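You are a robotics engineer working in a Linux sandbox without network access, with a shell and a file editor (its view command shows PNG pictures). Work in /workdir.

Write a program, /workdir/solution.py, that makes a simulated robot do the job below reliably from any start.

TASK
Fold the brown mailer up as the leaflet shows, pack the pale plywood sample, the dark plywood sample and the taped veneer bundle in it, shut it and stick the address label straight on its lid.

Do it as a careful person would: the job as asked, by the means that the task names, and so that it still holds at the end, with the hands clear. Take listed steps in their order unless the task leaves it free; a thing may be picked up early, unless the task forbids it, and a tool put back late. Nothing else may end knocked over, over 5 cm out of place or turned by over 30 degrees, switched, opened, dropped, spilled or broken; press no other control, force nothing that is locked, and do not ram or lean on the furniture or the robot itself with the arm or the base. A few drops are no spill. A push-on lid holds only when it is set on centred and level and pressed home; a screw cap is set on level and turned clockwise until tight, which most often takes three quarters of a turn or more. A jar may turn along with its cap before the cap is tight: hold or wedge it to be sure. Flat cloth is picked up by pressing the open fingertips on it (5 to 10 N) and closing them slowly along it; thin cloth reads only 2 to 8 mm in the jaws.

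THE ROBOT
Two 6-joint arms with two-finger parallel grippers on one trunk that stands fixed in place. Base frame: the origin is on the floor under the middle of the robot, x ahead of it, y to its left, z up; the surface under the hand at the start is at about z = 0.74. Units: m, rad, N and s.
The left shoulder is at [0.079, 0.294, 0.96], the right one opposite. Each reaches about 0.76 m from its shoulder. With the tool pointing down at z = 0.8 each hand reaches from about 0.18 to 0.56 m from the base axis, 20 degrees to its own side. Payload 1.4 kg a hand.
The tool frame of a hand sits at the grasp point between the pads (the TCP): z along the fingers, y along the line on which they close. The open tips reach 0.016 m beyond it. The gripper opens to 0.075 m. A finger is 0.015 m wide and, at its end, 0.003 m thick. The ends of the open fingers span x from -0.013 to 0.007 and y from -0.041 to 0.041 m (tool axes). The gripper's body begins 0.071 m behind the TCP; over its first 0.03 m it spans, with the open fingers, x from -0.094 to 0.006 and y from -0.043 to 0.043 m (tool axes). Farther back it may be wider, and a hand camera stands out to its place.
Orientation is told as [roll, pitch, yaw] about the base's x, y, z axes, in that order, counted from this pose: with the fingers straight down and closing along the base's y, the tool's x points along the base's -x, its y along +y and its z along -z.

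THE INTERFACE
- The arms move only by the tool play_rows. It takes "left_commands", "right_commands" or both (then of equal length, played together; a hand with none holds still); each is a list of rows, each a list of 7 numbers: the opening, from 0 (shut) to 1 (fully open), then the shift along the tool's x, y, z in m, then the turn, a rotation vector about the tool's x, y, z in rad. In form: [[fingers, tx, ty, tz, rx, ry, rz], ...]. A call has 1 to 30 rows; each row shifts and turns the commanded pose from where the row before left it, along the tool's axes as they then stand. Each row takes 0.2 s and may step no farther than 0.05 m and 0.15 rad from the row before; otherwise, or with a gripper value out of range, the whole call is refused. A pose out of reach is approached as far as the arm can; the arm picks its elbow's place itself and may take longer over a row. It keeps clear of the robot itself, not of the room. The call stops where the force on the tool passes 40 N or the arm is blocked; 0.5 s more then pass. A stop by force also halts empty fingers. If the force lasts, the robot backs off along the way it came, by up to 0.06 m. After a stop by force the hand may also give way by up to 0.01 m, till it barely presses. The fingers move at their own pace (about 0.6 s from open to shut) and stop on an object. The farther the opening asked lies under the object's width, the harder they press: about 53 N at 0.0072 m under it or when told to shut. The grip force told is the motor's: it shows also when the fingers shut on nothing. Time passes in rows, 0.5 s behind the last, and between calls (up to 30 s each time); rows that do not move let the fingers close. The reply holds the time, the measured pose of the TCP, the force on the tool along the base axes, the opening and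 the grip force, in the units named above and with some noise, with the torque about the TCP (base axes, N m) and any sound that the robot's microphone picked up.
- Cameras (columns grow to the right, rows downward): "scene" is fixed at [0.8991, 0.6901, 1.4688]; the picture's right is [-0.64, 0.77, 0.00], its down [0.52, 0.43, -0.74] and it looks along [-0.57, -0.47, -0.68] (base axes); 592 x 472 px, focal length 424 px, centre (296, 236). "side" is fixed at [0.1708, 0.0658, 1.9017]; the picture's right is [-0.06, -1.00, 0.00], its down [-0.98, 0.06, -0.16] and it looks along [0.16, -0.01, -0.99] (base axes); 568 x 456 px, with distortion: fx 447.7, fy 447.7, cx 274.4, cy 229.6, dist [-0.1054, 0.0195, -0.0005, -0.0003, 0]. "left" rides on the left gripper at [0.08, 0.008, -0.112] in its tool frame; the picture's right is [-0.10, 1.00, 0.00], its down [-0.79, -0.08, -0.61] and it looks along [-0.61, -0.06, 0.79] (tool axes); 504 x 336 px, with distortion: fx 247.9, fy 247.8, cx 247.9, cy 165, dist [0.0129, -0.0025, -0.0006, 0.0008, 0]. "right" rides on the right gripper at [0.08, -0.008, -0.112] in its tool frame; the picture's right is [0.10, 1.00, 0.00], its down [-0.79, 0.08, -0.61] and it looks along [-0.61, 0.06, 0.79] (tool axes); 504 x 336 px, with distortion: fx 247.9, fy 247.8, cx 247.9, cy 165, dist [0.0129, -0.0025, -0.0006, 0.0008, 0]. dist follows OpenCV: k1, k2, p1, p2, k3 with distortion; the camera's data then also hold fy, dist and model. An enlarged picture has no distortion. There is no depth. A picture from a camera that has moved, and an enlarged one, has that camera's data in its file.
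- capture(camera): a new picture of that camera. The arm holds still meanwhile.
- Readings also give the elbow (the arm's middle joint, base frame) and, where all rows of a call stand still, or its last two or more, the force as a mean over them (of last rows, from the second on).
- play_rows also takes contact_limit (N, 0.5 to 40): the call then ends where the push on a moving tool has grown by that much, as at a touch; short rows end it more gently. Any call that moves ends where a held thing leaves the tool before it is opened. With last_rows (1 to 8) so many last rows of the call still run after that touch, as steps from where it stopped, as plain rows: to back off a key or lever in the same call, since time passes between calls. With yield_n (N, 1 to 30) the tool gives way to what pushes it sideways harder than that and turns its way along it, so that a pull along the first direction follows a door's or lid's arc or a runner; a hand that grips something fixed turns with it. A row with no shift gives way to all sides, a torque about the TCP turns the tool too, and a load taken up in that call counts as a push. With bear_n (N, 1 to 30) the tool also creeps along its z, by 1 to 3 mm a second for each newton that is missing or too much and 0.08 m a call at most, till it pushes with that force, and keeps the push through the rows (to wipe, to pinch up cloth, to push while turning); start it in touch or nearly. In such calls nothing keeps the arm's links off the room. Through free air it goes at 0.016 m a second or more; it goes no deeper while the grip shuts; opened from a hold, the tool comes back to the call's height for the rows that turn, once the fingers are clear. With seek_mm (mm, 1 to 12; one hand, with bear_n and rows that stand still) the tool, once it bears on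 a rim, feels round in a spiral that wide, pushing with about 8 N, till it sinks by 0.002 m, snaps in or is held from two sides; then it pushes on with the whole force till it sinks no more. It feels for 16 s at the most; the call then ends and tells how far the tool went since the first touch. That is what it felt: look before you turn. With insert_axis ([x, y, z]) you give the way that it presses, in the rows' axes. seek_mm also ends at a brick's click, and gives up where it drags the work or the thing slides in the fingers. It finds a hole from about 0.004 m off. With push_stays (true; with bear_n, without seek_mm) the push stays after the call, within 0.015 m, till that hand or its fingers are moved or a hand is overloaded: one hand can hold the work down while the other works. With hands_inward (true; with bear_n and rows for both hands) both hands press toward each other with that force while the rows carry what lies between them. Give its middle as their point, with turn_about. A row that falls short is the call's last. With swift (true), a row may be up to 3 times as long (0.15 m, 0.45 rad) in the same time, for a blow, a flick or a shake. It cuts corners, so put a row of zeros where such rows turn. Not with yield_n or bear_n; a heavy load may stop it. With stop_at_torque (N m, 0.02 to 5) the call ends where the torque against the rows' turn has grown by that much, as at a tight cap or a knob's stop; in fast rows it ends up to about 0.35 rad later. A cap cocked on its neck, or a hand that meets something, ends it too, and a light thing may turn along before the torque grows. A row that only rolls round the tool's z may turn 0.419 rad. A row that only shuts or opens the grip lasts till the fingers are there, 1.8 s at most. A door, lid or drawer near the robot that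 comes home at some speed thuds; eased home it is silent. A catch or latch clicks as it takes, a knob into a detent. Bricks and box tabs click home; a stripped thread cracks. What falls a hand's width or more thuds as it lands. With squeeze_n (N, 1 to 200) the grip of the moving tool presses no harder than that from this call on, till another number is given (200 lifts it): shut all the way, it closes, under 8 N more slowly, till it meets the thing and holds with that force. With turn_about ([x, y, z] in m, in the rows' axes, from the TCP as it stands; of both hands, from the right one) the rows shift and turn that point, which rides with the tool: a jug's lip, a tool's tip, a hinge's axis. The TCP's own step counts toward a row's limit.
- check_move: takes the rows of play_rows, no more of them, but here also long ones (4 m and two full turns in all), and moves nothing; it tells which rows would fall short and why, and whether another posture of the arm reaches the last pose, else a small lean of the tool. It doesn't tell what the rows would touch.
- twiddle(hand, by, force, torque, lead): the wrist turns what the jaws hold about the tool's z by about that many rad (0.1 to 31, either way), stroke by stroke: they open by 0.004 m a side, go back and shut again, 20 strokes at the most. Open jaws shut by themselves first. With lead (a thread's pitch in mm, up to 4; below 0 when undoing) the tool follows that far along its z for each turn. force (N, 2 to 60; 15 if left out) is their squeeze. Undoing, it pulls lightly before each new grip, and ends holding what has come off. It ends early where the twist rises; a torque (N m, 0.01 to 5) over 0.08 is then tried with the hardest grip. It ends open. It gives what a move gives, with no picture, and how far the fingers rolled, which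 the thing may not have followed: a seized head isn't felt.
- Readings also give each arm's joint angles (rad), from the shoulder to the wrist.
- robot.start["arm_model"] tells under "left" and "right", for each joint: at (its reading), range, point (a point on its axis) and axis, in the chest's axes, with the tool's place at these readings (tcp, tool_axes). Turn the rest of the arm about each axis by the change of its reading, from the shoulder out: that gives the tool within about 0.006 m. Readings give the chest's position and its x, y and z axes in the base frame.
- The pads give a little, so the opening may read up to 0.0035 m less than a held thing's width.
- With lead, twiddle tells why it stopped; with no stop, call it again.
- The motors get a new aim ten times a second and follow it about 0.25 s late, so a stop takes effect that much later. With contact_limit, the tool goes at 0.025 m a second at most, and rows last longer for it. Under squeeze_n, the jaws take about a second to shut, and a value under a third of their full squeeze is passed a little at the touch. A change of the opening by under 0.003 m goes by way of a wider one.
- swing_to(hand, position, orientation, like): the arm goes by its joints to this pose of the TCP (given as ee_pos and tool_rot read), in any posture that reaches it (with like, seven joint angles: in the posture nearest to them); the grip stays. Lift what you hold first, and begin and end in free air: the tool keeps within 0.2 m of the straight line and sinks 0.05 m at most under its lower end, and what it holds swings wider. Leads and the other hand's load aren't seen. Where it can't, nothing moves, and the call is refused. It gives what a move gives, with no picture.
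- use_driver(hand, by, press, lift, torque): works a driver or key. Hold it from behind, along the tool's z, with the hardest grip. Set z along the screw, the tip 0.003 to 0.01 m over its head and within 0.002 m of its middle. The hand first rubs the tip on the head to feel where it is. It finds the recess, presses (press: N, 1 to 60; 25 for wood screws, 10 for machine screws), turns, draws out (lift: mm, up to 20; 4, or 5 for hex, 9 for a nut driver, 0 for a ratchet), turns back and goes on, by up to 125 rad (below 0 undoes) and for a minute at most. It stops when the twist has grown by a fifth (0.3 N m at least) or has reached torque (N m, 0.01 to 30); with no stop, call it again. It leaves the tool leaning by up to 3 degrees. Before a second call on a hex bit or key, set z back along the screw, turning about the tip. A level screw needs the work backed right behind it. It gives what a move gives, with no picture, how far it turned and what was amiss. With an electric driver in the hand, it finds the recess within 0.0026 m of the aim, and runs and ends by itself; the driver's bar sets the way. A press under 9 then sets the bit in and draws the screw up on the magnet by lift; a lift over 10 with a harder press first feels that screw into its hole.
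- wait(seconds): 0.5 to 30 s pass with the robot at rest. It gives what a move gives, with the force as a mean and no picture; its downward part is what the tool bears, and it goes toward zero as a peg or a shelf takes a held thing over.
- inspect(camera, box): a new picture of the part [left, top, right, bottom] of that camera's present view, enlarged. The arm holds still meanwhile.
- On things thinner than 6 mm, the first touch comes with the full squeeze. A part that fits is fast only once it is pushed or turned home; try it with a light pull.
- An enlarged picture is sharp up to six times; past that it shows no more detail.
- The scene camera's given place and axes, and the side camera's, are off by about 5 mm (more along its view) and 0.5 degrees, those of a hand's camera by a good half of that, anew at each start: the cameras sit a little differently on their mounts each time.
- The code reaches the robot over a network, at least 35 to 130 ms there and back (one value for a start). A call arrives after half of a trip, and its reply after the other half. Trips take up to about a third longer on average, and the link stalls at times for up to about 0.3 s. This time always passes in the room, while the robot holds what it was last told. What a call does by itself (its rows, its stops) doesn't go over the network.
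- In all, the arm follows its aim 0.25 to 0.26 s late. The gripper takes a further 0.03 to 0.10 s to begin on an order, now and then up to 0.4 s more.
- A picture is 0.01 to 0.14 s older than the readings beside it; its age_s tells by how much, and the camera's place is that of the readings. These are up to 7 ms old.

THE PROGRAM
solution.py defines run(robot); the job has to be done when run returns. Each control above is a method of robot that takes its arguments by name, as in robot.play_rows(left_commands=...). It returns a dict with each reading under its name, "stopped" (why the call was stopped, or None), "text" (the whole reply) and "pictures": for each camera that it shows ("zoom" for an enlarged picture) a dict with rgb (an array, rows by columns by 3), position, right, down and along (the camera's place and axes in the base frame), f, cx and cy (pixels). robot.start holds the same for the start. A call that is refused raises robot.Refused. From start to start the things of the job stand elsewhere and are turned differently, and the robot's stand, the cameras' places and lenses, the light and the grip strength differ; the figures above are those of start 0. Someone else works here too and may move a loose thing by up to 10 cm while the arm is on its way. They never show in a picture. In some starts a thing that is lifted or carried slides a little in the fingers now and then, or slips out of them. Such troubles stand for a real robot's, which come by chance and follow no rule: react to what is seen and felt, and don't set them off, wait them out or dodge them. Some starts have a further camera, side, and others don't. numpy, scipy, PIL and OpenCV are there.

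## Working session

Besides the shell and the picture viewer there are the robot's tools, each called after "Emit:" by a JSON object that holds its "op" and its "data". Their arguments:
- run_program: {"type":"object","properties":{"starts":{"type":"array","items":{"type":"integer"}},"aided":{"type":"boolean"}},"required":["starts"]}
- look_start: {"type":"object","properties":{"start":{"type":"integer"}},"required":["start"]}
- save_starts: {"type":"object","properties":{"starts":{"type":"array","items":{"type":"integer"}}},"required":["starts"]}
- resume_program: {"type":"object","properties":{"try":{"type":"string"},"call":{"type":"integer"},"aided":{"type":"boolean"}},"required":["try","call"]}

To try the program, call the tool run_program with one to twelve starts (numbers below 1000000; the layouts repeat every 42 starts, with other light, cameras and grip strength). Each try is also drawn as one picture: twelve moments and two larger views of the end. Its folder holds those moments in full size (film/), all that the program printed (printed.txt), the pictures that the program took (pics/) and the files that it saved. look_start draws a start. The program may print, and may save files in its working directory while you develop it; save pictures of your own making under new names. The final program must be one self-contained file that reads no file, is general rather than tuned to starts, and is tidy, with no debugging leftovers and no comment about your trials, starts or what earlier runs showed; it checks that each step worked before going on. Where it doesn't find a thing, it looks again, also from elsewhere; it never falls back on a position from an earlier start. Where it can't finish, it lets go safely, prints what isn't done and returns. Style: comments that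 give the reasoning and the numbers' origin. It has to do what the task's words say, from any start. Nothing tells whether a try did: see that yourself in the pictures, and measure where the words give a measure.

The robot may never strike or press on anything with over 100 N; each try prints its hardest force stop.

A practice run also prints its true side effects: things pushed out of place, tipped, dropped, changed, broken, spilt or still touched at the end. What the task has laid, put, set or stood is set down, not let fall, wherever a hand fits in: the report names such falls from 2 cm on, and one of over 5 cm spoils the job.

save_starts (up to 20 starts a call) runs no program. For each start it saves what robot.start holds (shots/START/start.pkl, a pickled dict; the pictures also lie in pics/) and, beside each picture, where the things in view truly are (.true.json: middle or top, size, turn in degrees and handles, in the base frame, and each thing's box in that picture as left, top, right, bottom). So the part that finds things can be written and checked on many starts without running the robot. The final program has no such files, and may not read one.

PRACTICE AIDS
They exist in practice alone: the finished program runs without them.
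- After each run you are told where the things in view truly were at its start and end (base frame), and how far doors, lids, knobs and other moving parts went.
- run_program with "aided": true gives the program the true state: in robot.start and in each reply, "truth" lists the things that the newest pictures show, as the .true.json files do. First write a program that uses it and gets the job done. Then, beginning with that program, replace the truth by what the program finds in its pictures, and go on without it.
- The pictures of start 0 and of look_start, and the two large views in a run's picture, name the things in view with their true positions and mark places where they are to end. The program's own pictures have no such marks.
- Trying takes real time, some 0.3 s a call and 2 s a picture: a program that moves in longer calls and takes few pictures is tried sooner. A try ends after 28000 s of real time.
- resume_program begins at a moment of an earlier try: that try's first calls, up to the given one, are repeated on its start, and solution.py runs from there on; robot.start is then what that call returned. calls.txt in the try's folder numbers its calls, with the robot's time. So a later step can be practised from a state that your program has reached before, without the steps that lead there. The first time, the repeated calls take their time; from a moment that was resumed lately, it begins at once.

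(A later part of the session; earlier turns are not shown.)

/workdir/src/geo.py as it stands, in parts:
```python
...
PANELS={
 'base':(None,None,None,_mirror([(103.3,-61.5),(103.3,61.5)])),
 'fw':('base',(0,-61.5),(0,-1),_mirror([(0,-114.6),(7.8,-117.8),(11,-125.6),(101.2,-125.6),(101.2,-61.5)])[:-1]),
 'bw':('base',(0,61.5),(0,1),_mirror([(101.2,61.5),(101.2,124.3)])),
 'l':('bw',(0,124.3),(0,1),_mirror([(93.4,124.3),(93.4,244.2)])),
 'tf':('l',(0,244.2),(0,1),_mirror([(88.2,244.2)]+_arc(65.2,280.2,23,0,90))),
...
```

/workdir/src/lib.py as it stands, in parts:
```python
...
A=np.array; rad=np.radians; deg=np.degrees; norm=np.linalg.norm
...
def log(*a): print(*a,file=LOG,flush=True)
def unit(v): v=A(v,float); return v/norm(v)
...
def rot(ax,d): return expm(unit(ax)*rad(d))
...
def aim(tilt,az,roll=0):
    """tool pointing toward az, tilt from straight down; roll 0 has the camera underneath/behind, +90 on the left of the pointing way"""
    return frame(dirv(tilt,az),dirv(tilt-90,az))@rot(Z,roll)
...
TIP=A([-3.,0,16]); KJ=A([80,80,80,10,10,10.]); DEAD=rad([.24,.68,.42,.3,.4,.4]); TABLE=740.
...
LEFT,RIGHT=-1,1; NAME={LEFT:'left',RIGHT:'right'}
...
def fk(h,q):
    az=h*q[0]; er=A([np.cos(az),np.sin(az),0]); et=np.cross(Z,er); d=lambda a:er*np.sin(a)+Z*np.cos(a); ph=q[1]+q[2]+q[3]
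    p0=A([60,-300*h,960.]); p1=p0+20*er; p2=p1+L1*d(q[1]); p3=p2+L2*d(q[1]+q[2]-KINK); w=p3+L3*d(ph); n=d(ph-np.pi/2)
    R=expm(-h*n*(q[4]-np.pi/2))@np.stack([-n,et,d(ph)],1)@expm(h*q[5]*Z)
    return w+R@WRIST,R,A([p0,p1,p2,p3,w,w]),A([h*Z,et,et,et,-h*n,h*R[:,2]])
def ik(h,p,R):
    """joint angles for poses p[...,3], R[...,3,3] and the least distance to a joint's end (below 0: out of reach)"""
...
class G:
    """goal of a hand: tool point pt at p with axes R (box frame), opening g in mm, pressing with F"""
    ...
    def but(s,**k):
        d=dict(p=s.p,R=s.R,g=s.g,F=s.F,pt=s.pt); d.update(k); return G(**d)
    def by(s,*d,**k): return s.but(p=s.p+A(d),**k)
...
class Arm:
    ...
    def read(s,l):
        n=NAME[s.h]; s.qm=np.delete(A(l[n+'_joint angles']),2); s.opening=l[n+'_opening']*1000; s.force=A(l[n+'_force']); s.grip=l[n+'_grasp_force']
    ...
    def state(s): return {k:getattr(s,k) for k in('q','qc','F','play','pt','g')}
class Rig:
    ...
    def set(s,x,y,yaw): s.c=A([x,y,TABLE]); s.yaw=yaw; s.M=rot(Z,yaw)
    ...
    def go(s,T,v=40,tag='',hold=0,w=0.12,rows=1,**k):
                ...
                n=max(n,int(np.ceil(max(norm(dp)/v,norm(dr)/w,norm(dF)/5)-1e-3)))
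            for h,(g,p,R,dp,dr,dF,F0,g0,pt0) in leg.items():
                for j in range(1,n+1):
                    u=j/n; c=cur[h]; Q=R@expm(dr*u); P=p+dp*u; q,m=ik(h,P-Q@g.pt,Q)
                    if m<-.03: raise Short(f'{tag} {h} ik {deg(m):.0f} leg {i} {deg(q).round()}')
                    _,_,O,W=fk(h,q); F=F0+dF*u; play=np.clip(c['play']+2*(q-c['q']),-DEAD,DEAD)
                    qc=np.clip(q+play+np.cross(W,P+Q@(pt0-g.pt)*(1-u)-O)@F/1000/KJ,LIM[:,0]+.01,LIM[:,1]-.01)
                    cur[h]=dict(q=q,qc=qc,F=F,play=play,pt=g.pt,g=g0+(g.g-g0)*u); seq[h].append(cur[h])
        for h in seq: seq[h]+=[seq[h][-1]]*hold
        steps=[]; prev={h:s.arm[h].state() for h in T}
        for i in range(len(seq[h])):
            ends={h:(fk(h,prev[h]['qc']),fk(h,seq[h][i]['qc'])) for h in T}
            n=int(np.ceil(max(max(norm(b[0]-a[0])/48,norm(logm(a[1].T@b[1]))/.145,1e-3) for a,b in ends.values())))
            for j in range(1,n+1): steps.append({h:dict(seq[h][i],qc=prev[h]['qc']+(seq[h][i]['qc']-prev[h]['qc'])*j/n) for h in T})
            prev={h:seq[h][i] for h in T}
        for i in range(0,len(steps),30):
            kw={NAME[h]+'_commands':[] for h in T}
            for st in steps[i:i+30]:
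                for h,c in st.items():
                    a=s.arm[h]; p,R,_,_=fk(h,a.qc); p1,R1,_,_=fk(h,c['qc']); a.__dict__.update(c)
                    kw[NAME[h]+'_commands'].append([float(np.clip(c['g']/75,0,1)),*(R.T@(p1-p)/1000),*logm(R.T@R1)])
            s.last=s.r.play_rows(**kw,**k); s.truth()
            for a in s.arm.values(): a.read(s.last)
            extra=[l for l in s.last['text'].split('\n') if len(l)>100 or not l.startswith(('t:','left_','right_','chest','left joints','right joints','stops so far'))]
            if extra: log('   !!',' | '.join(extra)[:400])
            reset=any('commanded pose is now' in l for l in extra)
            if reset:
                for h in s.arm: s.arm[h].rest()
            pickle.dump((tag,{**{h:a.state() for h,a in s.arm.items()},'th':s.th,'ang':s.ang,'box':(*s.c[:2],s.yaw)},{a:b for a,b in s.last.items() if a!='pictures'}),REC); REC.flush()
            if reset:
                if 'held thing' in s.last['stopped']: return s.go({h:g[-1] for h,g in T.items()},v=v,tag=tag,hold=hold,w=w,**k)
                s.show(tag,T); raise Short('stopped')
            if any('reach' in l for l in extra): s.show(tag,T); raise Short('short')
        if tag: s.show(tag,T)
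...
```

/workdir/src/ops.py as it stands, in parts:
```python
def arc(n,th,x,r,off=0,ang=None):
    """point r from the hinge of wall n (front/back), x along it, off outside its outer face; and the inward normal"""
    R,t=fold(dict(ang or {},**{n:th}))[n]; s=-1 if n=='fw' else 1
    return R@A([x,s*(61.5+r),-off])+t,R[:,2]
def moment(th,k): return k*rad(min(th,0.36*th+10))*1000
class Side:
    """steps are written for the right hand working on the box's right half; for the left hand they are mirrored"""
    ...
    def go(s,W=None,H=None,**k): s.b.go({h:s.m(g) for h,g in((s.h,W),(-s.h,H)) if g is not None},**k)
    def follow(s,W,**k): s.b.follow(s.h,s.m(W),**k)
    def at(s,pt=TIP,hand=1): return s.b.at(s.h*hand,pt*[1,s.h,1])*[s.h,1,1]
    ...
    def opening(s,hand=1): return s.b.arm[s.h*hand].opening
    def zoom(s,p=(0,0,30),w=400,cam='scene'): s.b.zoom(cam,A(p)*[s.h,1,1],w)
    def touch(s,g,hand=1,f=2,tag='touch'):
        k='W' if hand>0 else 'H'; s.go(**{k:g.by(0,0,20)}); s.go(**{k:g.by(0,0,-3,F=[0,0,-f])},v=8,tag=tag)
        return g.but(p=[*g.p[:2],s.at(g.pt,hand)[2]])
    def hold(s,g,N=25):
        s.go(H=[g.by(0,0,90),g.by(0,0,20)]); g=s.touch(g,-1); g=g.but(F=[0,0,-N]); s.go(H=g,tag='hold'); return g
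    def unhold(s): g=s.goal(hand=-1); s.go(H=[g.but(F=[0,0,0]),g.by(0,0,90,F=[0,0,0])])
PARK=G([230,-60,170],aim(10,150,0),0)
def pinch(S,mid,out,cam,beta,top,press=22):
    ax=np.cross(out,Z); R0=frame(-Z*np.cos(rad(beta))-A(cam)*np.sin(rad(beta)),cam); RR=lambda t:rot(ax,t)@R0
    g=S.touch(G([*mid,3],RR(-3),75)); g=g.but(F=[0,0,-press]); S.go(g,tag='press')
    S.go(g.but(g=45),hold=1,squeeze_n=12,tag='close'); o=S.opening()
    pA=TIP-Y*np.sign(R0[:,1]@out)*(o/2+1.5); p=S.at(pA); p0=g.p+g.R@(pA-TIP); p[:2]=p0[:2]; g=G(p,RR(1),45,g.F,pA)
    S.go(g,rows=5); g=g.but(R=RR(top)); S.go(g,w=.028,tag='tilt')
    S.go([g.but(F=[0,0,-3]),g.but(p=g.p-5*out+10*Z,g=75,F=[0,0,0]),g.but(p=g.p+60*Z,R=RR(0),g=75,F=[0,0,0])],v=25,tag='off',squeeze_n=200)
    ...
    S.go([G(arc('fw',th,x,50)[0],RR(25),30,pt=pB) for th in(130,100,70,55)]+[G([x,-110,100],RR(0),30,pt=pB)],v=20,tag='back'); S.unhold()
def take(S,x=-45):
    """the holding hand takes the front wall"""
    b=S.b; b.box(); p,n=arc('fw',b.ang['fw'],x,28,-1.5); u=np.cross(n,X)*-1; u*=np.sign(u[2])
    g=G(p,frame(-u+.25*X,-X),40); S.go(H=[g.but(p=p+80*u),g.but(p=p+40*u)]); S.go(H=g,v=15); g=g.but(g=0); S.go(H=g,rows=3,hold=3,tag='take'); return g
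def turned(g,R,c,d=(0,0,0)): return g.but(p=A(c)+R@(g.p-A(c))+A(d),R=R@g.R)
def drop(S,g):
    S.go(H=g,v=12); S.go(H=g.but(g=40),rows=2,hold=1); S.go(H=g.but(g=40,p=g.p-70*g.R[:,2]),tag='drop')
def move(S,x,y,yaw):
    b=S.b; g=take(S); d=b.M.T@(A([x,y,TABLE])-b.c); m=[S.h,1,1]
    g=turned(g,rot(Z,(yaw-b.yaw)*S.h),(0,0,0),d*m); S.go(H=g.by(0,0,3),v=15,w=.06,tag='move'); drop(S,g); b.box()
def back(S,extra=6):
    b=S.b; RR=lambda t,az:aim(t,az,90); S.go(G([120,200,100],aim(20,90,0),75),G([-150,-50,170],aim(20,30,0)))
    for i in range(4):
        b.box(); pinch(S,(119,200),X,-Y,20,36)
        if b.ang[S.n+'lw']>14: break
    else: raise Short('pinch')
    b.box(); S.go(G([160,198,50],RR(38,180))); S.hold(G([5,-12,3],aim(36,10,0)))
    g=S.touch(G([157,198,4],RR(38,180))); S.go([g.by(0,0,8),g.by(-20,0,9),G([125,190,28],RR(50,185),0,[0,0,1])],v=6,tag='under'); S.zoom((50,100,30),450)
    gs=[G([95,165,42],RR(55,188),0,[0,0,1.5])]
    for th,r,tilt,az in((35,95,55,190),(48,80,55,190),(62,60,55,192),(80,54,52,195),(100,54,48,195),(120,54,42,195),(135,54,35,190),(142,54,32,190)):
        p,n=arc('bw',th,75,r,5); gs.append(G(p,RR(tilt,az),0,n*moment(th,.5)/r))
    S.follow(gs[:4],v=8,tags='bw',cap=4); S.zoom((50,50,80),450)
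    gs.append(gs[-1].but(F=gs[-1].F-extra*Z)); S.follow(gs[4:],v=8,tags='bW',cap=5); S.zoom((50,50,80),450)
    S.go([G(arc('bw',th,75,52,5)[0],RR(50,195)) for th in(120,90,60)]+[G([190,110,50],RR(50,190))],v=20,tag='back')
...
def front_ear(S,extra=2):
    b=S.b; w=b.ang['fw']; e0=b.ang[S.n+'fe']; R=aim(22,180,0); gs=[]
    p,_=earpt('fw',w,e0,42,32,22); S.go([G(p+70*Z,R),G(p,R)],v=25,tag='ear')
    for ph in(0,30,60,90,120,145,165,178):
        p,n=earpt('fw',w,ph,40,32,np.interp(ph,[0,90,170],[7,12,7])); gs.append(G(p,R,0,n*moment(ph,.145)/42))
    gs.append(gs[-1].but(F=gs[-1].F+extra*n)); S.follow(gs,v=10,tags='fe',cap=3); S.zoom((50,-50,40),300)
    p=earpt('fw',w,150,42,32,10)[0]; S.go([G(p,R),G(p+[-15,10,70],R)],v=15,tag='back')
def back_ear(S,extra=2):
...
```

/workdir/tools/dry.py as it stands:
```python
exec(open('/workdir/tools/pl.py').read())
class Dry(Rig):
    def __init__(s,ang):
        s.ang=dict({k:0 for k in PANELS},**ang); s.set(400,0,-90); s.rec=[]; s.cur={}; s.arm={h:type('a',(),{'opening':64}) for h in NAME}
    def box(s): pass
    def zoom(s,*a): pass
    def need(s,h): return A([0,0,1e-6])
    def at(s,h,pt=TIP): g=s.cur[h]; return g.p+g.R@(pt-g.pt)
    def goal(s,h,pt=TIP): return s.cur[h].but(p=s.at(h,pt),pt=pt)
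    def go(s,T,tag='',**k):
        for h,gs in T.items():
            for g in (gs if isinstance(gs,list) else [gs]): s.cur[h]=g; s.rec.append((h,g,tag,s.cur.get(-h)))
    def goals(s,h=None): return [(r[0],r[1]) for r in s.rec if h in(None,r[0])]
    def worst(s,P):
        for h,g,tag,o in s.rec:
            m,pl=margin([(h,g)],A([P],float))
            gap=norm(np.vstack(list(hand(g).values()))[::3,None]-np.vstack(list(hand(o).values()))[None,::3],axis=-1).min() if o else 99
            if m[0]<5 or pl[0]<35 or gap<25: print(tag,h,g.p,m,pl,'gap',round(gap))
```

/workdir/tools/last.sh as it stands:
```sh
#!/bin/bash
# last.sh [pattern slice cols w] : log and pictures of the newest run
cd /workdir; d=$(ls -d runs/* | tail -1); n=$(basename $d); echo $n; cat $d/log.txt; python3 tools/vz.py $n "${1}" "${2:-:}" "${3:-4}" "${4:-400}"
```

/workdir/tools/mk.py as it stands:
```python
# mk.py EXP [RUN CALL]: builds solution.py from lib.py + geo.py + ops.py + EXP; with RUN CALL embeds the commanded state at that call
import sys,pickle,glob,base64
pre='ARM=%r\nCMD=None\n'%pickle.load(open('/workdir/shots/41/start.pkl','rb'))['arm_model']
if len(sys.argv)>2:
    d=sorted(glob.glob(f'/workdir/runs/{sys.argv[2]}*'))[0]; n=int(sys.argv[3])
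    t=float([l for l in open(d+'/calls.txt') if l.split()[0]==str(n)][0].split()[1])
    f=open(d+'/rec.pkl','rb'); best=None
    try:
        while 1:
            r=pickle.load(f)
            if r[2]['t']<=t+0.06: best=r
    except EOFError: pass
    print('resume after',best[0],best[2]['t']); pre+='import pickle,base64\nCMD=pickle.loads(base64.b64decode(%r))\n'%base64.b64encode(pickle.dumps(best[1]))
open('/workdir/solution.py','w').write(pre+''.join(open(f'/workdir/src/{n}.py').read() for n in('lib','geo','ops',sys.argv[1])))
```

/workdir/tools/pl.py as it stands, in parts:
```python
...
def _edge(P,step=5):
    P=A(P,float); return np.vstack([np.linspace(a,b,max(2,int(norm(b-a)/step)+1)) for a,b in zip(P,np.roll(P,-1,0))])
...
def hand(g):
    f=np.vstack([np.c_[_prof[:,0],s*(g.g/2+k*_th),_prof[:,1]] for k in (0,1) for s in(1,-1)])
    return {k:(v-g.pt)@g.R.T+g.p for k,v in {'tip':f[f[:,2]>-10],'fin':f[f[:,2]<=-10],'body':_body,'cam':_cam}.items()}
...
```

```bash
cd /workdir && tools/last.sh zoom 3,5,9,11 4 400
```

```text
033_start39
tip0 73.4 L[-46 -66 41] d[-1 5 13] F[0 -2 1] box[12 44 2]-18/0 fw=23
     {'front wall': 12, 'back wall': 0, 'right lid wing': 0, 'right back ear': 0, 'lid': 0} {'fw': 23.1, 'bw': -0.0, 'l': -0.0}
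tip8 74.7 L[-48 -70 49] d[-3 4 13] F[0 4 -2] 
     {'front wall': 12, 'back wall': 0, 'right lid wing': 0, 'right back ear': 0, 'lid': 0} {'fw': 23.1, 'bw': -0.0, 'l': -0.0}
tip16 76.0 L[-48 -73 53] d[-3 5 13] F[0 3 -1] 
     {'front wall': 12, 'back wall': 0, 'right lid wing': 0, 'right back ear': 0, 'lid': 0} {'fw': 23.1, 'bw': -0.0, 'l': -0.0}
tip24 77.3 L[-47 -77 54] d[-2 4 12] F[0 2 0] 
     {'front wall': 12, 'back wall': 0, 'right lid wing': 0, 'right back ear': 0, 'lid': 0} {'fw': 23.1, 'bw': -0.0, 'l': -0.0}
tip32 78.6 L[-46 -80 55] d[-1 4 11] F[0 0 2] 
     {'front wall': 12, 'back wall': 0, 'right lid wing': 0, 'right back ear': 0, 'lid': 0} {'fw': 23.1, 'bw': -0.0, 'l': -0.0}
tip40 79.8 L[-46 -83 55] d[-1 4 9] F[0 0 1] 
     {'front wall': 12, 'back wall': 0, 'right lid wing': 0, 'right back ear': 0, 'lid': 0} {'fw': 23.1, 'bw': -0.0, 'l': -0.0}
down 82.9 L[-46 -64 41] d[-1 6 13] F[-1 -2 1] 
drop 86.1 L[-64 -85 104] d[-2 6 11] F[0 1 -1] o40 
     {'front wall': 12, 'back wall': 0, 'right lid wing': 0, 'right back ear': 0, 'lid': 0} {'fw': 23.1, 'bw': -0.0, 'l': -0.0}
take 92.3 L[-48 -83 21] d[-3 4 9] F[0 -2 1] o2 box[-2 1 9]0/3 fw=20
ramp0 93.3 L[-48 -85 40] d[-3 3 8] F[-1 1 -3] o2 box[-1 0 26]0/6 fw=17
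     {'front wall': 42, 'back wall': 0, 'right lid wing': 0, 'right back ear': 16, 'lid': 0} {'fw': 16.9, 'bw': -0.0, 'l': -0.0}
ramp-5 94.6 L[-48 -82 64] d[-3 4 9] F[0 -1 -2] o2 box[-2 1 44]0/9 
     {'front wall': 66, 'back wall': 0, 'right lid wing': 0, 'right back ear': 28, 'lid': 0} {'fw': 17.9, 'bw': -0.0, 'l': -0.0}
ramp-10 96.1 L[-48 -82 97] d[-3 3 11] F[0 1 -2] o2 box[-1 -2 69]0/14 
     {'front wall': 98, 'back wall': 0, 'right lid wing': 0, 'right back ear': 46, 'lid': 0} {'fw': 17.9, 'bw': -0.0, 'l': -0.0}
ramp0 97.3 L[-46 -87 88] d[-1 0 6] F[-1 1 2] o2 box[3 -3 70]-1/10 fw=13
     {'front wall': 92, 'back wall': 0, 'right lid wing': 0, 'right back ear': 54, 'lid': 0} {'fw': 12.9, 'bw': -0.0, 'l': -0.0}
ramp10 98.8 L[-47 -89 82] d[-2 0 4] F[0 0 1] o2 box[2 -2 78]-1/2 
     {'front wall': 84, 'back wall': 74, 'right lid wing': 0, 'right back ear': 76, 'lid': 0} {'fw': 12.1, 'bw': -0.6, 'l': -0.0}
down 100.9 L[-48 -84 24] d[-3 4 11] F[0 -2 0] o2 box[-1 1 13]-1/3 fw=19
drop 104.4 L[-66 -146 52] d[-4 4 13] F[0 1 -2] o40 box[-1 -1 2]0/0 
     {'front wall': 10, 'back wall': 74, 'right lid wing': 0, 'right back ear': 0, 'lid': 0} {'fw': 20.0, 'bw': -0.6, 'l': -0.0}
4
```

```bash
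cd /workdir
python3 - <<'E'
s=open('src/ops.py').read()
a=s.index("def pinch("); e=s.index("def take(")
s=s[:a]+'''def pinch(S,x=62,beta=25,top=24,press=22):
    R0=aim(beta,180,0); RR=lambda t:rot(-X,t)@R0
    S.go(G([x,-88,80],RR(-3),75)); g=S.touch(G([x,-88,3],RR(-3),75)); g=g.but(F=[0,0,-press]); S.go(g,tag='press')
    S.go(g.but(g=45),hold=1,squeeze_n=12,tag='close'); o=S.opening()
    pA=TIP+Y*np.sign(R0[1,1])*(o/2+1.5); p=S.at(pA); p0=g.p+g.R@(pA-TIP); p[:2]=p0[:2]; g=G(p,RR(1),45,g.F,pA)
    S.go(g,rows=5); g=g.but(R=RR(top)); S.go(g,w=.028,tag='tilt'); return g
def front(S,extra=6,be=20):
    b=S.b; x=60; b.box(); P=Side(b,-S.h)
    def RR(t): return rot(X,t)@aim(be,180,0)
    pB=TIP-Y*np.sign(RR(0)[1,1])*15
    S.go(G([x+30,-150,80],RR(32),30,pt=pB)); g=pinch(P)
    S.go([G([x,-145,40],RR(32),30,pt=pB),G([x,-140,12],RR(32),30,pt=pB)],v=20); S.go(G([x,-110,13],RR(32),30,pt=pB),v=8,tag='under'); S.zoom((0,-90,20),350)
    H=G([-60,28,3],aim(30,10,0),0)
    P.go([g.but(F=[0,0,-3]),g.by(0,5,12,g=75,F=[0,0,0]),g.by(0,20,70,g=75,F=[0,0,0])],v=25,tag='off',squeeze_n=200); S.hold(H); gs=[]
    for th in(30,45,60,80,100,120,135,142):
        p,n=arc('fw',th,x,50,np.interp(th,[30,55],[6,0])); t=np.interp(th,[100,140],[32,20]); r=arc('fw',th,x,0)[0]-p
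        gs.append(G(p,RR(t),30,n*moment(th,.45)/53+unit(r)*np.interp(th,[45,70],[2,0]),pB))
    gs.append(gs[-1].but(F=gs[-1].F-extra*Z)); S.follow(gs,v=8,tags='fw',cap=4)
    S.go([G(arc('fw',th,x,50)[0],RR(25),30,pt=pB) for th in(130,100,70,55)]+[G([x,-110,100],RR(0),30,pt=pB)],v=20,tag='back'); S.unhold()
'''+s[e:]
a=s.index("def move(S"); e=s.index("    gs=[G([95,165,42]")
s=s[:a]+'''def move(S,x,y,yaw):
    b=S.b; g=take(S); d=b.M.T@(A([x,y,TABLE])-b.c); m=[S.h,1,1]
    S.go(H=turned(g,rot(Z,(yaw-b.yaw)*S.h),(0,0,0),d*m).by(0,0,3),v=15,w=.06,tag='move'); b.set(x,y,yaw); return g
def back(S,g,extra=6):
    b=S.b; RR=lambda t,az:aim(t,az,90)
    S.go(G([190,160,110],RR(45,188)),turned(g,rot(X,5),(0,-61.5,0),(0,0,75)),v=25,tag='ramp'); S.zoom((50,100,30),450)
    S.go([G([170,155,40],RR(50,188)),G([160,155,16],RR(52,188)),G([115,155,16],RR(52,188)),G([85,155,32],RR(55,188))],v=15,tag='under'); S.zoom((50,100,30),450)
    S.go(G([80,150,42],RR(55,188)),g,v=12); drop(S,g); S.zoom((50,100,30),450); S.hold(G([5,-12,3],aim(36,10,0))); S.zoom((50,100,30),450)
'''+s[e:]
s=s.replace("gs=[G([95,165,42],RR(55,188),0,[0,0,1.5])]","gs=[]").replace("S.follow(gs[:4]","S.follow(gs[:3]").replace("S.follow(gs[4:]","S.follow(gs[3:]").replace("((35,95,55,190),","((33,92,55,190),")
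open('src/ops.py','w').write(s)
E
cat > src/x4.py <<'E'
def run(robot):
    b=Rig(robot); R,L=Side(b,RIGHT),Side(b,LEFT)
    try:
        front(L); R.go(G([200,0,150],aim(20,180,0)))
        g=move(R,420,-10,-120)
        back(R,g); R.unhold(); b.box(); R.hold(G([-60,0,3],aim(30,20,0)),20); back_ear(R); front_ear(R); R.zoom((0,0,60),500)
    except Short as e: log('FAIL',e); R.zoom((0,0,60),500)
E
cat > /tmp/t.py <<'E'
exec(open('/workdir/tools/dry.py').read())
d=Dry(dict(fw=19,rlw=19)); R,L=Side(d,RIGHT),Side(d,LEFT); front(L); d.ang.update(fw=74);R.go(G([200,0,150],aim(20,180,0))); take(R); d.worst((450,0,-111)); d.rec=[]; print()
g=take(R); back(R,g); R.unhold(); d.ang.update(bw=74); H=R.hold(G([-60,0,3],aim(30,20,0))); back_ear(R); front_ear(R); d.worst((420,-10,-120))
E
python3 /tmp/t.py; python3 tools/mk.py x4
```

```text
fe6 1 [ 63.6 -52.2  37.5] [57.1] [99.] gap 24
fe7 1 [ 60.3 -60.8  35. ] [57.] [99.] gap 22
fe8 1 [ 60.3 -60.8  35. ] [57.] [99.] gap 22
```

Emit:
{"op": "run_program", "data": {"starts": [33], "aided": true}}

```text
start 33: the program ran to its end; ended at 49 s after 29 calls; force stops 0; side effects: none; picture: runs/034_start33/film.png
truly, at the start (base frame, m): brown mailer middle [0.448, -0.004, 0.741], turned -111.0 degrees; pale plywood sample middle [0.435, 0.232, 0.749], turned 64.0 degrees; brown mailer inside top [0.452, -0.005, 0.743], turned -111.0 degrees; dark plywood sample middle [0.637, 0.325, 0.749], turned -10.0 degrees; taped veneer bundle middle [0.499, -0.497, 0.749], turned 51.0 degrees; address label middle [0.698, -0.405, 0.815], turned -107.0 degrees; brown mailer front wall middle [0.361, 0.029, 0.741], turned to 0.0 degrees (shut 90.0, open 0.0); brown mailer left front ear middle [0.407, 0.148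, 0.741], turned to -0.0 degrees (shut 90.0, open 0.0); brown mailer left outer wall middle [0.495, 0.123, 0.741], turned to 0.0 degrees (shut 90.0, open 0.0); brown mailer right front ear middle [0.317, -0.09, 0.741], turned to -0.0 degrees (shut 90.0, open 0.0); brown mailer left wall top middle [0.508, 0.155, 0.741], turned to 0.0 degrees (shut 90.0, open 0.0); brown mailer left inner wall middle [0.52, 0.188, 0.741], turned to 0.0 degrees (shut 90.0, open 0.0); brown mailer right outer wall middle [0.4, -0.13, 0.741], turned to 0.0 degrees (shut 90.0, open 0.0); brown mailer back wall middle [0.535, -0.036, 0.741], turned to -0.0 degrees (shut 90.0, open 0.0); brown mailer left back ear middle [0.578, 0.083, 0.741], turned to 0.0 degrees (shut 90.0, open 0.0); brown mailer right wall top middle [0.388, -0.163, 0.741], turned to 0.0 degrees (shut 90.0, open 0.0)
truly, at the end (base frame, m): brown mailer middle [0.447, -0.003, 0.742], turned -111.0 degrees; pale plywood sample middle [0.435, 0.232, 0.749], turned 64.0 degrees; brown mailer inside top [0.451, -0.004, 0.743], turned -111.0 degrees; dark plywood sample middle [0.637, 0.325, 0.749], turned -10.0 degrees; taped veneer bundle middle [0.499, -0.497, 0.749], turned 51.0 degrees; address label middle [0.698, -0.405, 0.815], turned -107.0 degrees; brown mailer left front ear middle [0.407, 0.149, 0.742], turned to -0.0 degrees (shut 90.0, open 0.0); brown mailer front wall middle [0.361, 0.03, 0.742], turned to 0.2 degrees (shut 90.0, open 0.0); brown mailer left outer wall middle [0.495, 0.124, 0.742], turned to 0.1 degrees (shut 90.0, open 0.0); brown mailer right inner wall middle [0.375, -0.194, 0.742], turned to -0.0 degrees (shut 90.0, open 0.0); brown mailer right wall top middle [0.387, -0.162, 0.742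], turned to -0.0 degrees (shut 90.0, open 0.0); brown mailer left wall top middle [0.507, 0.156, 0.742], turned to -0.0 degrees (shut 90.0, open 0.0); brown mailer right outer wall middle [0.4, -0.129, 0.742], turned to 0.1 degrees (shut 90.0, open 0.0); brown mailer left inner wall middle [0.519, 0.188, 0.742], turned to -0.0 degrees (shut 90.0, open 0.0); brown mailer right front ear middle [0.316, -0.09, 0.742], turned to 0.0 degrees (shut 90.0, open 0.0); brown mailer right back ear middle [0.488, -0.154, 0.742], turned to 0.0 degrees (shut 90.0, open 0.0)
truly, parts that move: brown mailer front wall turns from 90 (shut) to 0 (open) degrees: 0 at the start, 0 to 0.3 on the way, 0.2 at the end; brown mailer left front ear turns from 90 (shut) to 0 (open) degrees: -0 at the start, -0 to -0 on the way, -0 at the end; brown mailer left outer wall turns from 90 (shut) to 0 (open) degrees: 0 at the start, 0 to 0.2 on the way, 0.1 at the end; brown mailer right front ear turns from 90 (shut) to 0 (open) degrees: -0 at the start, -0 to -0 on the way, 0 at the end; brown mailer left wall top turns from 90 (shut) to 0 (open) degrees: 0 at the start, 0 to 0 on the way, -0 at the end; brown mailer left inner wall turns from 90 (shut) to 0 (open) degrees: 0 at the start, 0 to 0 on the way, -0 at the end; brown mailer right outer wall turns from 90 (shut) to 0 (open) degrees: 0 at the start, 0 to 0.1 on the way, 0.1 at the end; brown mailer back wall turns from 90 (shut) to 0 (open) degrees: -0 at the start, -0.1 to -0 on the way, -0 at the end
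```

```bash
cd /workdir && tools/last.sh zoom : 4 450
```

```text
034_start33
touch 9.8 R[67 -91 1] d[5 -3 1] F[2 -1 8] o75 box[-1 0 2]0/0 
press 11.2 R[75 -93 -2] d[13 -5 -4] F[0 -3 21] o75 
close 17.0 R[75 -92 -2] d[13 -4 -4] F[1 -4 25] o72 box[-1 -1 2]0/0 
tilt 22.2 R[69 -44 -2] d[7 6 -3] F[2 0 25] o44 
under 25.2 L[-60 -109 11] d[0 1 -2] F[1 -1 0] o30 
off 27.5 R[60 -33 70] d[-2 -3 0] F[-1 0 -1] o75 
touch 31.2 R[67 23 3] d[7 -5 3] F[2 -2 7] box[-1 -1 1]0/0 
hold 32.9 R[75 19 -2] d[15 -9 -5] F[1 0 27] 
fw0 33.9 L[-55 -73 46] d[5 36 26] F[0 1 -1] o30 
fw1 35.1 L[-59 -80 47] d[1 20 13] F[1 0 -2] o30 
fw2 36.3 L[-60 -78 50] d[0 10 6] F[-1 0 -2] o30 
fw3 37.5 L[-61 -60 56] d[-1 12 5] F[0 -1 0] o30 
fw4 38.6 L[-62 -46 53] d[-2 8 2] F[0 -2 0] o30 
fw5 39.8 L[-65 -37 38] d[-5 1 -7] F[0 -3 1] o30 
fw6 40.8 L[-62 -35 24] d[-2 -7 -14] F[0 -3 1] o30 
fw7 41.6 L[-63 -27 22] d[-3 -4 -12] F[0 -3 1] o30 
fw8 42.6 L[-66 -40 9] d[-6 -17 -25] F[1 1 0] o30 
back 45.6 L[-60 -112 98] d[0 -2 -2] F[1 -1 -1] o30 
FAIL  -1 ik -24 leg 0 [  50.   60.  167. -112.  101.  -77.]
2
```

View /workdir/view/s.png

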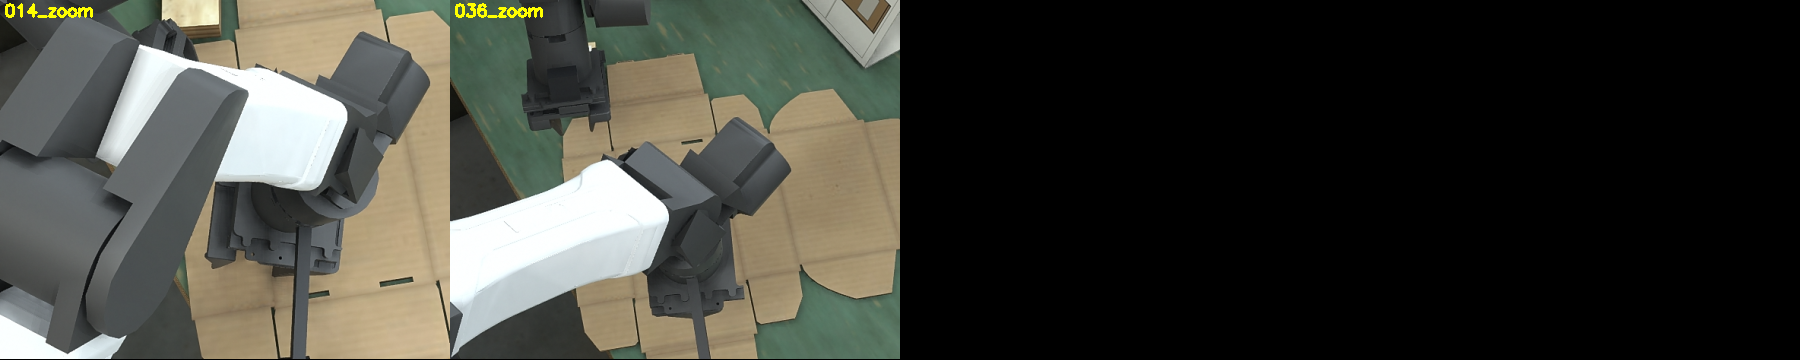

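```bash
cd /workdir
python3 - <<'E'
s=open('src/lib.py').read()
s=s.replace("""        for h in seq: seq[h]+=[seq[h][-1]]*hold
        steps=[]; prev""","""        for h in seq: seq[h]+=[seq[h][-1]]*hold
        if s.play(seq,tag,**k)=='again': s.go({h:g[-1] for h,g in T.items()},v=v,tag=tag,hold=hold,w=w,**k)
    def joints(s,Q,g=None,tag=''):
        n=int(max(np.abs(q-s.arm[h].q).max() for h,q in Q.items())/.1)+1; seq={}
        for h,q in Q.items():
            a=s.arm[h]; play=np.clip(a.play+2*(q-a.q),-DEAD,DEAD)
            seq[h]=[dict(q=a.q+(q-a.q)*j/n,qc=a.q+(q-a.q)*j/n+play,F=np.zeros(3),play=play,pt=TIP,g=a.g if g is None else g) for j in range(1,n+1)]
        s.play(seq,tag)
    def play(s,seq,tag,**k):
        T=seq; h=list(T)[0]
        steps=[]; prev""")
s=s.replace("if 'held thing' in s.last['stopped']: return s.go({h:g[-1] for h,g in T.items()},v=v,tag=tag,hold=hold,w=w,**k)","if 'held thing' in s.last['stopped']: return 'again'")
open('src/lib.py','w').write(s)
E
cat > /tmp/t.py <<'E'
exec(open('/workdir/tools/pl.py').read())
rng=np.random.default_rng(1); c=A([448,-4,TABLE]); M=rot(Z,-111)
O=np.vstack([_edge(p[3],15) for p in PANELS.values()]); O=np.c_[O,0*O[:,0]]@M.T+c
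out={}
for h in NAME:
    L=[]
    while len(L)<22:
        tilt=rng.uniform(0,55); R=aim(tilt,h*rng.uniform(-50,110),rng.uniform(-100,100)); p=A([rng.uniform(280,560),-h*rng.uniform(-40,250),TABLE+rng.uniform(70,170)])
        q,m=ik(h,p,R)
        if m<rad(10): continue
        H=np.vstack(list(hand(G(p,R,75,pt=np.zeros(3))).values()))
        if H[:,2].min()<TABLE+50 or H[:,0].min()<215 or H[:,0].max()>660: continue
        cp=p+R@[80,-8*h,-112]; C=R@A([[.1*h,1,0],[-.79,.08*h,-.61],[-.61,.06*h,.79]]).T; u=(O-cp)@C
        vis=(u[:,2]>0)&(np.abs(u[:,0])<u[:,2])&(np.abs(u[:,1])<.66*u[:,2])
        if vis.mean()<.6: continue
        L.append(q)
    S=[L.pop(int(np.argmin([np.abs(q-[.5,.35,1.5,1.27,1.57,.5]).max() for q in L])))]
    while L: S.append(L.pop(int(np.argmin([norm(q-S[-1]) for q in L]))))
    for a,b in zip(S,S[1:]):
        lo=99;xm=999
        for u in np.linspace(0,1,9):
            p,R,_,_=fk(h,a+(b-a)*u); H=np.vstack(list(hand(G(p,R,75,pt=np.zeros(3))).values())); lo=min(lo,H[:,2].min()-TABLE); xm=min(xm,H[:,0].min())
        if lo<35 or xm<190: print(h,lo,xm)
    out[h]=np.round(S,3).tolist()
open('src/xc.py','w').write('Q=%r\n'%out+'''
def run(robot):
    b=Rig(robot); b.box(); park=A([-.35,.1,1.3,1.5,1.57,0]); mid=A([.4,.3,1.4,1.3,1.57,.3]); D=[]
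    def shot(cam):
        r=robot.capture(camera=cam); D.append((cam,r['pictures'][cam],{k:v for k,v in r.items() if k not in('pictures','text')},{h:a.state() for h,a in b.arm.items()}))
    try:
        b.joints({h:park for h in NAME},75); shot('scene')
        if 'side' in robot.start['pictures']: shot('side')
        for h in NAME:
            b.joints({h:mid})
            for q in Q[h]: b.joints({h:A(q)}); shot(NAME[h])
            b.joints({h:mid}); b.joints({h:park})
    except Short as e: log(e)
    pickle.dump(D,open('cal.pkl','wb'))
''')
print(fk(1,A([-.35,.1,1.3,1.5,1.57,0]))[0])
E
python3 /tmp/t.py; python3 tools/mk.py xc
```

```text
[ 334.7 -400.1 1079.5]
```

Emit:
{"op": "run_program", "data": {"starts": [33,75,117,159], "aided": true}}

```text
start 33: the program ran to its end; ended at 105 s after 97 calls; force stops 0; side effects: none; picture: runs/035_start33/film.png
truly, at the start (base frame, m): brown mailer middle [0.448, -0.004, 0.741], turned -111.0 degrees; pale plywood sample middle [0.435, 0.232, 0.749], turned 64.0 degrees; brown mailer inside top [0.452, -0.005, 0.743], turned -111.0 degrees; dark plywood sample middle [0.637, 0.325, 0.749], turned -10.0 degrees; taped veneer bundle middle [0.499, -0.497, 0.749], turned 51.0 degrees; address label middle [0.698, -0.405, 0.815], turned -107.0 degrees; brown mailer front wall middle [0.361, 0.029, 0.741], turned to 0.0 degrees (shut 90.0, open 0.0); brown mailer left front ear middle [0.407, 0.148, 0.741], turned to -0.0 degrees (shut 90.0, open 0.0); brown mailer left outer wall middle [0.495, 0.123, 0.741], turned to 0.0 degrees (shut 90.0, open 0.0); brown mailer right front ear middle [0.317, -0.09, 0.741], turned to -0.0 degrees (shut 90.0, open 0.0); brown mailer left wall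 top middle [0.508, 0.155, 0.741], turned to 0.0 degrees (shut 90.0, open 0.0); brown mailer left inner wall middle [0.52, 0.188, 0.741], turned to 0.0 degrees (shut 90.0, open 0.0); brown mailer right outer wall middle [0.4, -0.13, 0.741], turned to 0.0 degrees (shut 90.0, open 0.0); brown mailer back wall middle [0.535, -0.036, 0.741], turned to -0.0 degrees (shut 90.0, open 0.0); brown mailer left back ear middle [0.578, 0.083, 0.741], turned to 0.0 degrees (shut 90.0, open 0.0); brown mailer right wall top middle [0.388, -0.163, 0.741], turned to 0.0 degrees (shut 90.0, open 0.0)
truly, at the end (base frame, m): brown mailer middle [0.448, -0.004, 0.741], turned -111.0 degrees; pale plywood sample middle [0.435, 0.232, 0.749], turned 64.0 degrees; brown mailer inside top [0.452, -0.005, 0.743], turned -111.0 degrees; dark plywood sample middle [0.637, 0.325, 0.749], turned -10.0 degrees; taped veneer bundle middle [0.499, -0.497, 0.749], turned 51.0 degrees; address label middle [0.698, -0.405, 0.815], turned -107.0 degrees; brown mailer right inner wall middle [0.376, -0.195, 0.741], turned to 0.0 degrees (shut 90.0, open 0.0); brown mailer right wall top middle [0.388, -0.163, 0.741], turned to 0.0 degrees (shut 90.0, open 0.0); brown mailer left front ear middle [0.407, 0.148, 0.741], turned to -0.0 degrees (shut 90.0, open 0.0); brown mailer left inner wall middle [0.52, 0.188, 0.741], turned to 0.0 degrees (shut 90.0, open 0.0); brown mailer right outer wall middle [0.4, -0.13, 0.741], turned to 0.0 degrees (shut 90.0, open 0.0)
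truly, parts that move: brown mailer front wall turns from 90 (shut) to 0 (open) degrees: 0 at the start, 0 to 0 on the way, 0 at the end; brown mailer left front ear turns from 90 (shut) to 0 (open) degrees: -0 at the start, -0 to -0 on the way, -0 at the end; brown mailer left outer wall turns from 90 (shut) to 0 (open) degrees: 0 at the start, 0 to 0 on the way, 0 at the end; brown mailer right front ear turns from 90 (shut) to 0 (open) degrees: -0 at the start, -0 to -0 on the way, -0 at the end; brown mailer left wall top turns from 90 (shut) to 0 (open) degrees: 0 at the start, 0 to 0 on the way, 0 at the end; brown mailer left inner wall turns from 90 (shut) to 0 (open) degrees: 0 at the start, 0 to 0 on the way, 0 at the end; brown mailer right outer wall turns from 90 (shut) to 0 (open) degrees: 0 at the start, 0 to 0 on the way, 0 at the end; brown mailer back wall turns from 90 (shut) to 0 (open) degrees: -0 at the start, -0 to -0 on the way, -0 at the end

start 75: the program ran to its end; ended at 101 s after 97 calls; force stops 0; side effects: none; picture: runs/035_start75/film.png
truly, at the start (base frame, m): brown mailer middle [0.448, -0.004, 0.741], turned -111.0 degrees; pale plywood sample middle [0.435, 0.232, 0.749], turned 64.0 degrees; brown mailer inside top [0.452, -0.005, 0.743], turned -111.0 degrees; dark plywood sample middle [0.637, 0.325, 0.749], turned -10.0 degrees; taped veneer bundle middle [0.499, -0.497, 0.749], turned 51.0 degrees; address label middle [0.698, -0.405, 0.815], turned -107.0 degrees; brown mailer left front ear middle [0.407, 0.148, 0.741], turned to -0.0 degrees (shut 90.0, open 0.0); brown mailer front wall middle [0.361, 0.029, 0.741], turned to 0.0 degrees (shut 90.0, open 0.0); brown mailer left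 outer wall middle [0.495, 0.123, 0.741], turned to 0.0 degrees (shut 90.0, open 0.0); brown mailer left wall top middle [0.508, 0.155, 0.741], turned to 0.0 degrees (shut 90.0, open 0.0); brown mailer left inner wall middle [0.52, 0.188, 0.741], turned to 0.0 degrees (shut 90.0, open 0.0); brown mailer right front ear middle [0.317, -0.09, 0.741], turned to -0.0 degrees (shut 90.0, open 0.0); brown mailer left back ear middle [0.578, 0.083, 0.741], turned to 0.0 degrees (shut 90.0, open 0.0); brown mailer right outer wall middle [0.4, -0.13, 0.741], turned to 0.0 degrees (shut 90.0, open 0.0); brown mailer back wall middle [0.535, -0.036, 0.741], turned to -0.0 degrees (shut 90.0, open 0.0); brown mailer right wall top middle [0.388, -0.163, 0.741], turned to 0.0 degrees (shut 90.0, open 0.0)
truly, at the end (base frame, m): brown mailer middle [0.448, -0.004, 0.741], turned -111.0 degrees; pale plywood sample middle [0.435, 0.232, 0.749], turned 64.0 degrees; brown mailer inside top [0.452, -0.005, 0.743], turned -111.0 degrees; dark plywood sample middle [0.637, 0.325, 0.749], turned -10.0 degrees; taped veneer bundle middle [0.499, -0.497, 0.749], turned 51.0 degrees; address label middle [0.698, -0.405, 0.815], turned -107.0 degrees; brown mailer right inner wall middle [0.376, -0.195, 0.741], turned to 0.0 degrees (shut 90.0, open 0.0); brown mailer right wall top middle [0.388, -0.163, 0.741], turned to 0.0 degrees (shut 90.0, open 0.0); brown mailer left front ear middle [0.407, 0.148, 0.741], turned to -0.0 degrees (shut 90.0, open 0.0); brown mailer left inner wall middle [0.52, 0.188, 0.741], turned to 0.0 degrees (shut 90.0, open 0.0); brown mailer right outer wall middle [0.4, -0.13, 0.741], turned to 0.0 degrees (shut 90.0, open 0.0)
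truly, parts that move: brown mailer left front ear turns from 90 (shut) to 0 (open) degrees: -0 at the start, -0 to -0 on the way, -0 at the end; brown mailer front wall turns from 90 (shut) to 0 (open) degrees: 0 at the start, 0 to 0 on the way, 0 at the end; brown mailer left outer wall turns from 90 (shut) to 0 (open) degrees: 0 at the start, 0 to 0 on the way, 0 at the end; brown mailer left wall top turns from 90 (shut) to 0 (open) degrees: 0 at the start, 0 to 0 on the way, 0 at the end; brown mailer left inner wall turns from 90 (shut) to 0 (open) degrees: 0 at the start, 0 to 0 on the way, 0 at the end; brown mailer right front ear turns from 90 (shut) to 0 (open) degrees: -0 at the start, -0 to -0 on the way, -0 at the end; brown mailer left back ear turns from 90 (shut) to 0 (open) degrees: 0 at the start, 0 to 0 on the way, 0 at the end; brown mailer right outer wall turns from 90 (shut) to 0 (open) degrees: 0 at the start, 0 to 0 on the way, 0 at the end

start 117: the program ran to its end; ended at 103 s after 97 calls; force stops 0; side effects: none; picture: runs/035_start117/film.png
truly, at the start (base frame, m): brown mailer middle [0.448, -0.004, 0.741], turned -111.0 degrees; pale plywood sample middle [0.435, 0.232, 0.749], turned 64.0 degrees; brown mailer inside top [0.452, -0.005, 0.743], turned -111.0 degrees; dark plywood sample middle [0.637, 0.325, 0.749], turned -10.0 degrees; taped veneer bundle middle [0.499, -0.497, 0.749], turned 51.0 degrees; address label middle [0.698, -0.405, 0.815], turned -107.0 degrees; brown mailer right inner wall middle [0.376, -0.195, 0.741], turned to 0.0 degrees (shut 90.0, open 0.0); brown mailer front wall middle [0.361, 0.029, 0.741], turned to 0.0 degrees (shut 90.0, open 0.0); brown mailer right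 wall top middle [0.388, -0.163, 0.741], turned to 0.0 degrees (shut 90.0, open 0.0); brown mailer left front ear middle [0.407, 0.148, 0.741], turned to -0.0 degrees (shut 90.0, open 0.0); brown mailer right outer wall middle [0.4, -0.13, 0.741], turned to 0.0 degrees (shut 90.0, open 0.0); brown mailer right front ear middle [0.317, -0.09, 0.741], turned to -0.0 degrees (shut 90.0, open 0.0); brown mailer left outer wall middle [0.495, 0.123, 0.741], turned to 0.0 degrees (shut 90.0, open 0.0); brown mailer right back ear middle [0.489, -0.155, 0.741], turned to 0.0 degrees (shut 90.0, open 0.0); brown mailer left wall top middle [0.508, 0.155, 0.741], turned to 0.0 degrees (shut 90.0, open 0.0); brown mailer left inner wall middle [0.52, 0.188, 0.741], turned to 0.0 degrees (shut 90.0, open 0.0)
truly, at the end (base frame, m): brown mailer middle [0.448, -0.004, 0.741], turned -111.0 degrees; pale plywood sample middle [0.435, 0.232, 0.749], turned 64.0 degrees; brown mailer inside top [0.452, -0.005, 0.743], turned -111.0 degrees; dark plywood sample middle [0.637, 0.325, 0.749], turned -10.0 degrees; taped veneer bundle middle [0.499, -0.497, 0.749], turned 51.0 degrees; address label middle [0.698, -0.405, 0.815], turned -107.0 degrees; brown mailer right inner wall middle [0.376, -0.195, 0.741], turned to 0.0 degrees (shut 90.0, open 0.0); brown mailer right wall top middle [0.388, -0.163, 0.741], turned to 0.0 degrees (shut 90.0, open 0.0); brown mailer left front ear middle [0.407, 0.148, 0.741], turned to -0.0 degrees (shut 90.0, open 0.0); brown mailer left inner wall middle [0.52, 0.188, 0.741], turned to 0.0 degrees (shut 90.0, open 0.0); brown mailer right outer wall middle [0.4, -0.13, 0.741], turned to 0.0 degrees (shut 90.0, open 0.0)
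truly, parts that move: brown mailer right inner wall turns from 90 (shut) to 0 (open) degrees: 0 at the start, 0 to 0 on the way, 0 at the end; brown mailer front wall turns from 90 (shut) to 0 (open) degrees: 0 at the start, 0 to 0 on the way, 0 at the end; brown mailer right wall top turns from 90 (shut) to 0 (open) degrees: 0 at the start, 0 to 0 on the way, 0 at the end; brown mailer left front ear turns from 90 (shut) to 0 (open) degrees: -0 at the start, -0 to -0 on the way, -0 at the end; brown mailer right outer wall turns from 90 (shut) to 0 (open) degrees: 0 at the start, 0 to 0 on the way, 0 at the end; brown mailer right front ear turns from 90 (shut) to 0 (open) degrees: -0 at the start, -0 to -0 on the way, -0 at the end; brown mailer left outer wall turns from 90 (shut) to 0 (open) degrees: 0 at the start, 0 to 0 on the way, 0 at the end; brown mailer right back ear turns from 90 (shut) to 0 (open) degrees: 0 at the start, 0 to 0 on the way, 0 at the end

start 159: the program ran to its end; ended at 101 s after 97 calls; force stops 0; side effects: none; picture: runs/035_start159/film.png
truly, at the start (base frame, m): brown mailer middle [0.448, -0.004, 0.741], turned -111.0 degrees; pale plywood sample middle [0.435, 0.232, 0.749], turned 64.0 degrees; brown mailer inside top [0.452, -0.005, 0.743], turned -111.0 degrees; dark plywood sample middle [0.637, 0.325, 0.749], turned -10.0 degrees; taped veneer bundle middle [0.499, -0.497, 0.749], turned 51.0 degrees; address label middle [0.698, -0.405, 0.815], turned -107.0 degrees; brown mailer left front ear middle [0.407, 0.148, 0.741], turned to -0.0 degrees (shut 90.0, open 0.0); brown mailer left inner wall middle [0.52, 0.188, 0.741], turned to 0.0 degrees (shut 90.0, open 0.0); brown mailer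 left wall top middle [0.508, 0.155, 0.741], turned to 0.0 degrees (shut 90.0, open 0.0); brown mailer right inner wall middle [0.376, -0.195, 0.741], turned to 0.0 degrees (shut 90.0, open 0.0); brown mailer left outer wall middle [0.495, 0.123, 0.741], turned to 0.0 degrees (shut 90.0, open 0.0)
truly, at the end (base frame, m): brown mailer middle [0.448, -0.004, 0.741], turned -111.0 degrees; pale plywood sample middle [0.435, 0.232, 0.749], turned 64.0 degrees; brown mailer inside top [0.452, -0.005, 0.743], turned -111.0 degrees; dark plywood sample middle [0.637, 0.325, 0.749], turned -10.0 degrees; taped veneer bundle middle [0.499, -0.497, 0.749], turned 51.0 degrees; address label middle [0.698, -0.405, 0.815], turned -107.0 degrees; brown mailer right inner wall middle [0.376, -0.195, 0.741], turned to 0.0 degrees (shut 90.0, open 0.0); brown mailer right wall top middle [0.388, -0.163, 0.741], turned to 0.0 degrees (shut 90.0, open 0.0); brown mailer left front ear middle [0.407, 0.148, 0.741], turned to -0.0 degrees (shut 90.0, open 0.0); brown mailer left inner wall middle [0.52, 0.188, 0.741], turned to 0.0 degrees (shut 90.0, open 0.0); brown mailer right outer wall middle [0.4, -0.13, 0.741], turned to 0.0 degrees (shut 90.0, open 0.0)
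truly, parts that move: brown mailer left front ear turns from 90 (shut) to 0 (open) degrees: -0 at the start, -0 to -0 on the way, -0 at the end; brown mailer left inner wall turns from 90 (shut) to 0 (open) degrees: 0 at the start, 0 to 0 on the way, 0 at the end; brown mailer left wall top turns from 90 (shut) to 0 (open) degrees: 0 at the start, 0 to 0 on the way, 0 at the end; brown mailer right inner wall turns from 90 (shut) to 0 (open) degrees: 0 at the start, 0 to 0 on the way, 0 at the end; brown mailer left outer wall turns from 90 (shut) to 0 (open) degrees: 0 at the start, 0 to 0 on the way, 0 at the end; brown mailer right wall top turns from 90 (shut) to 0 (open) degrees: 0 at the start, 0 to 0 on the way, 0 at the end; brown mailer right outer wall turns from 90 (shut) to 0 (open) degrees: 0 at the start, 0 to 0 on the way, 0 at the end; brown mailer front wall turns from 90 (shut) to 0 (open) degrees: 0 at the start, 0 to 0 on the way, 0 at the end
```

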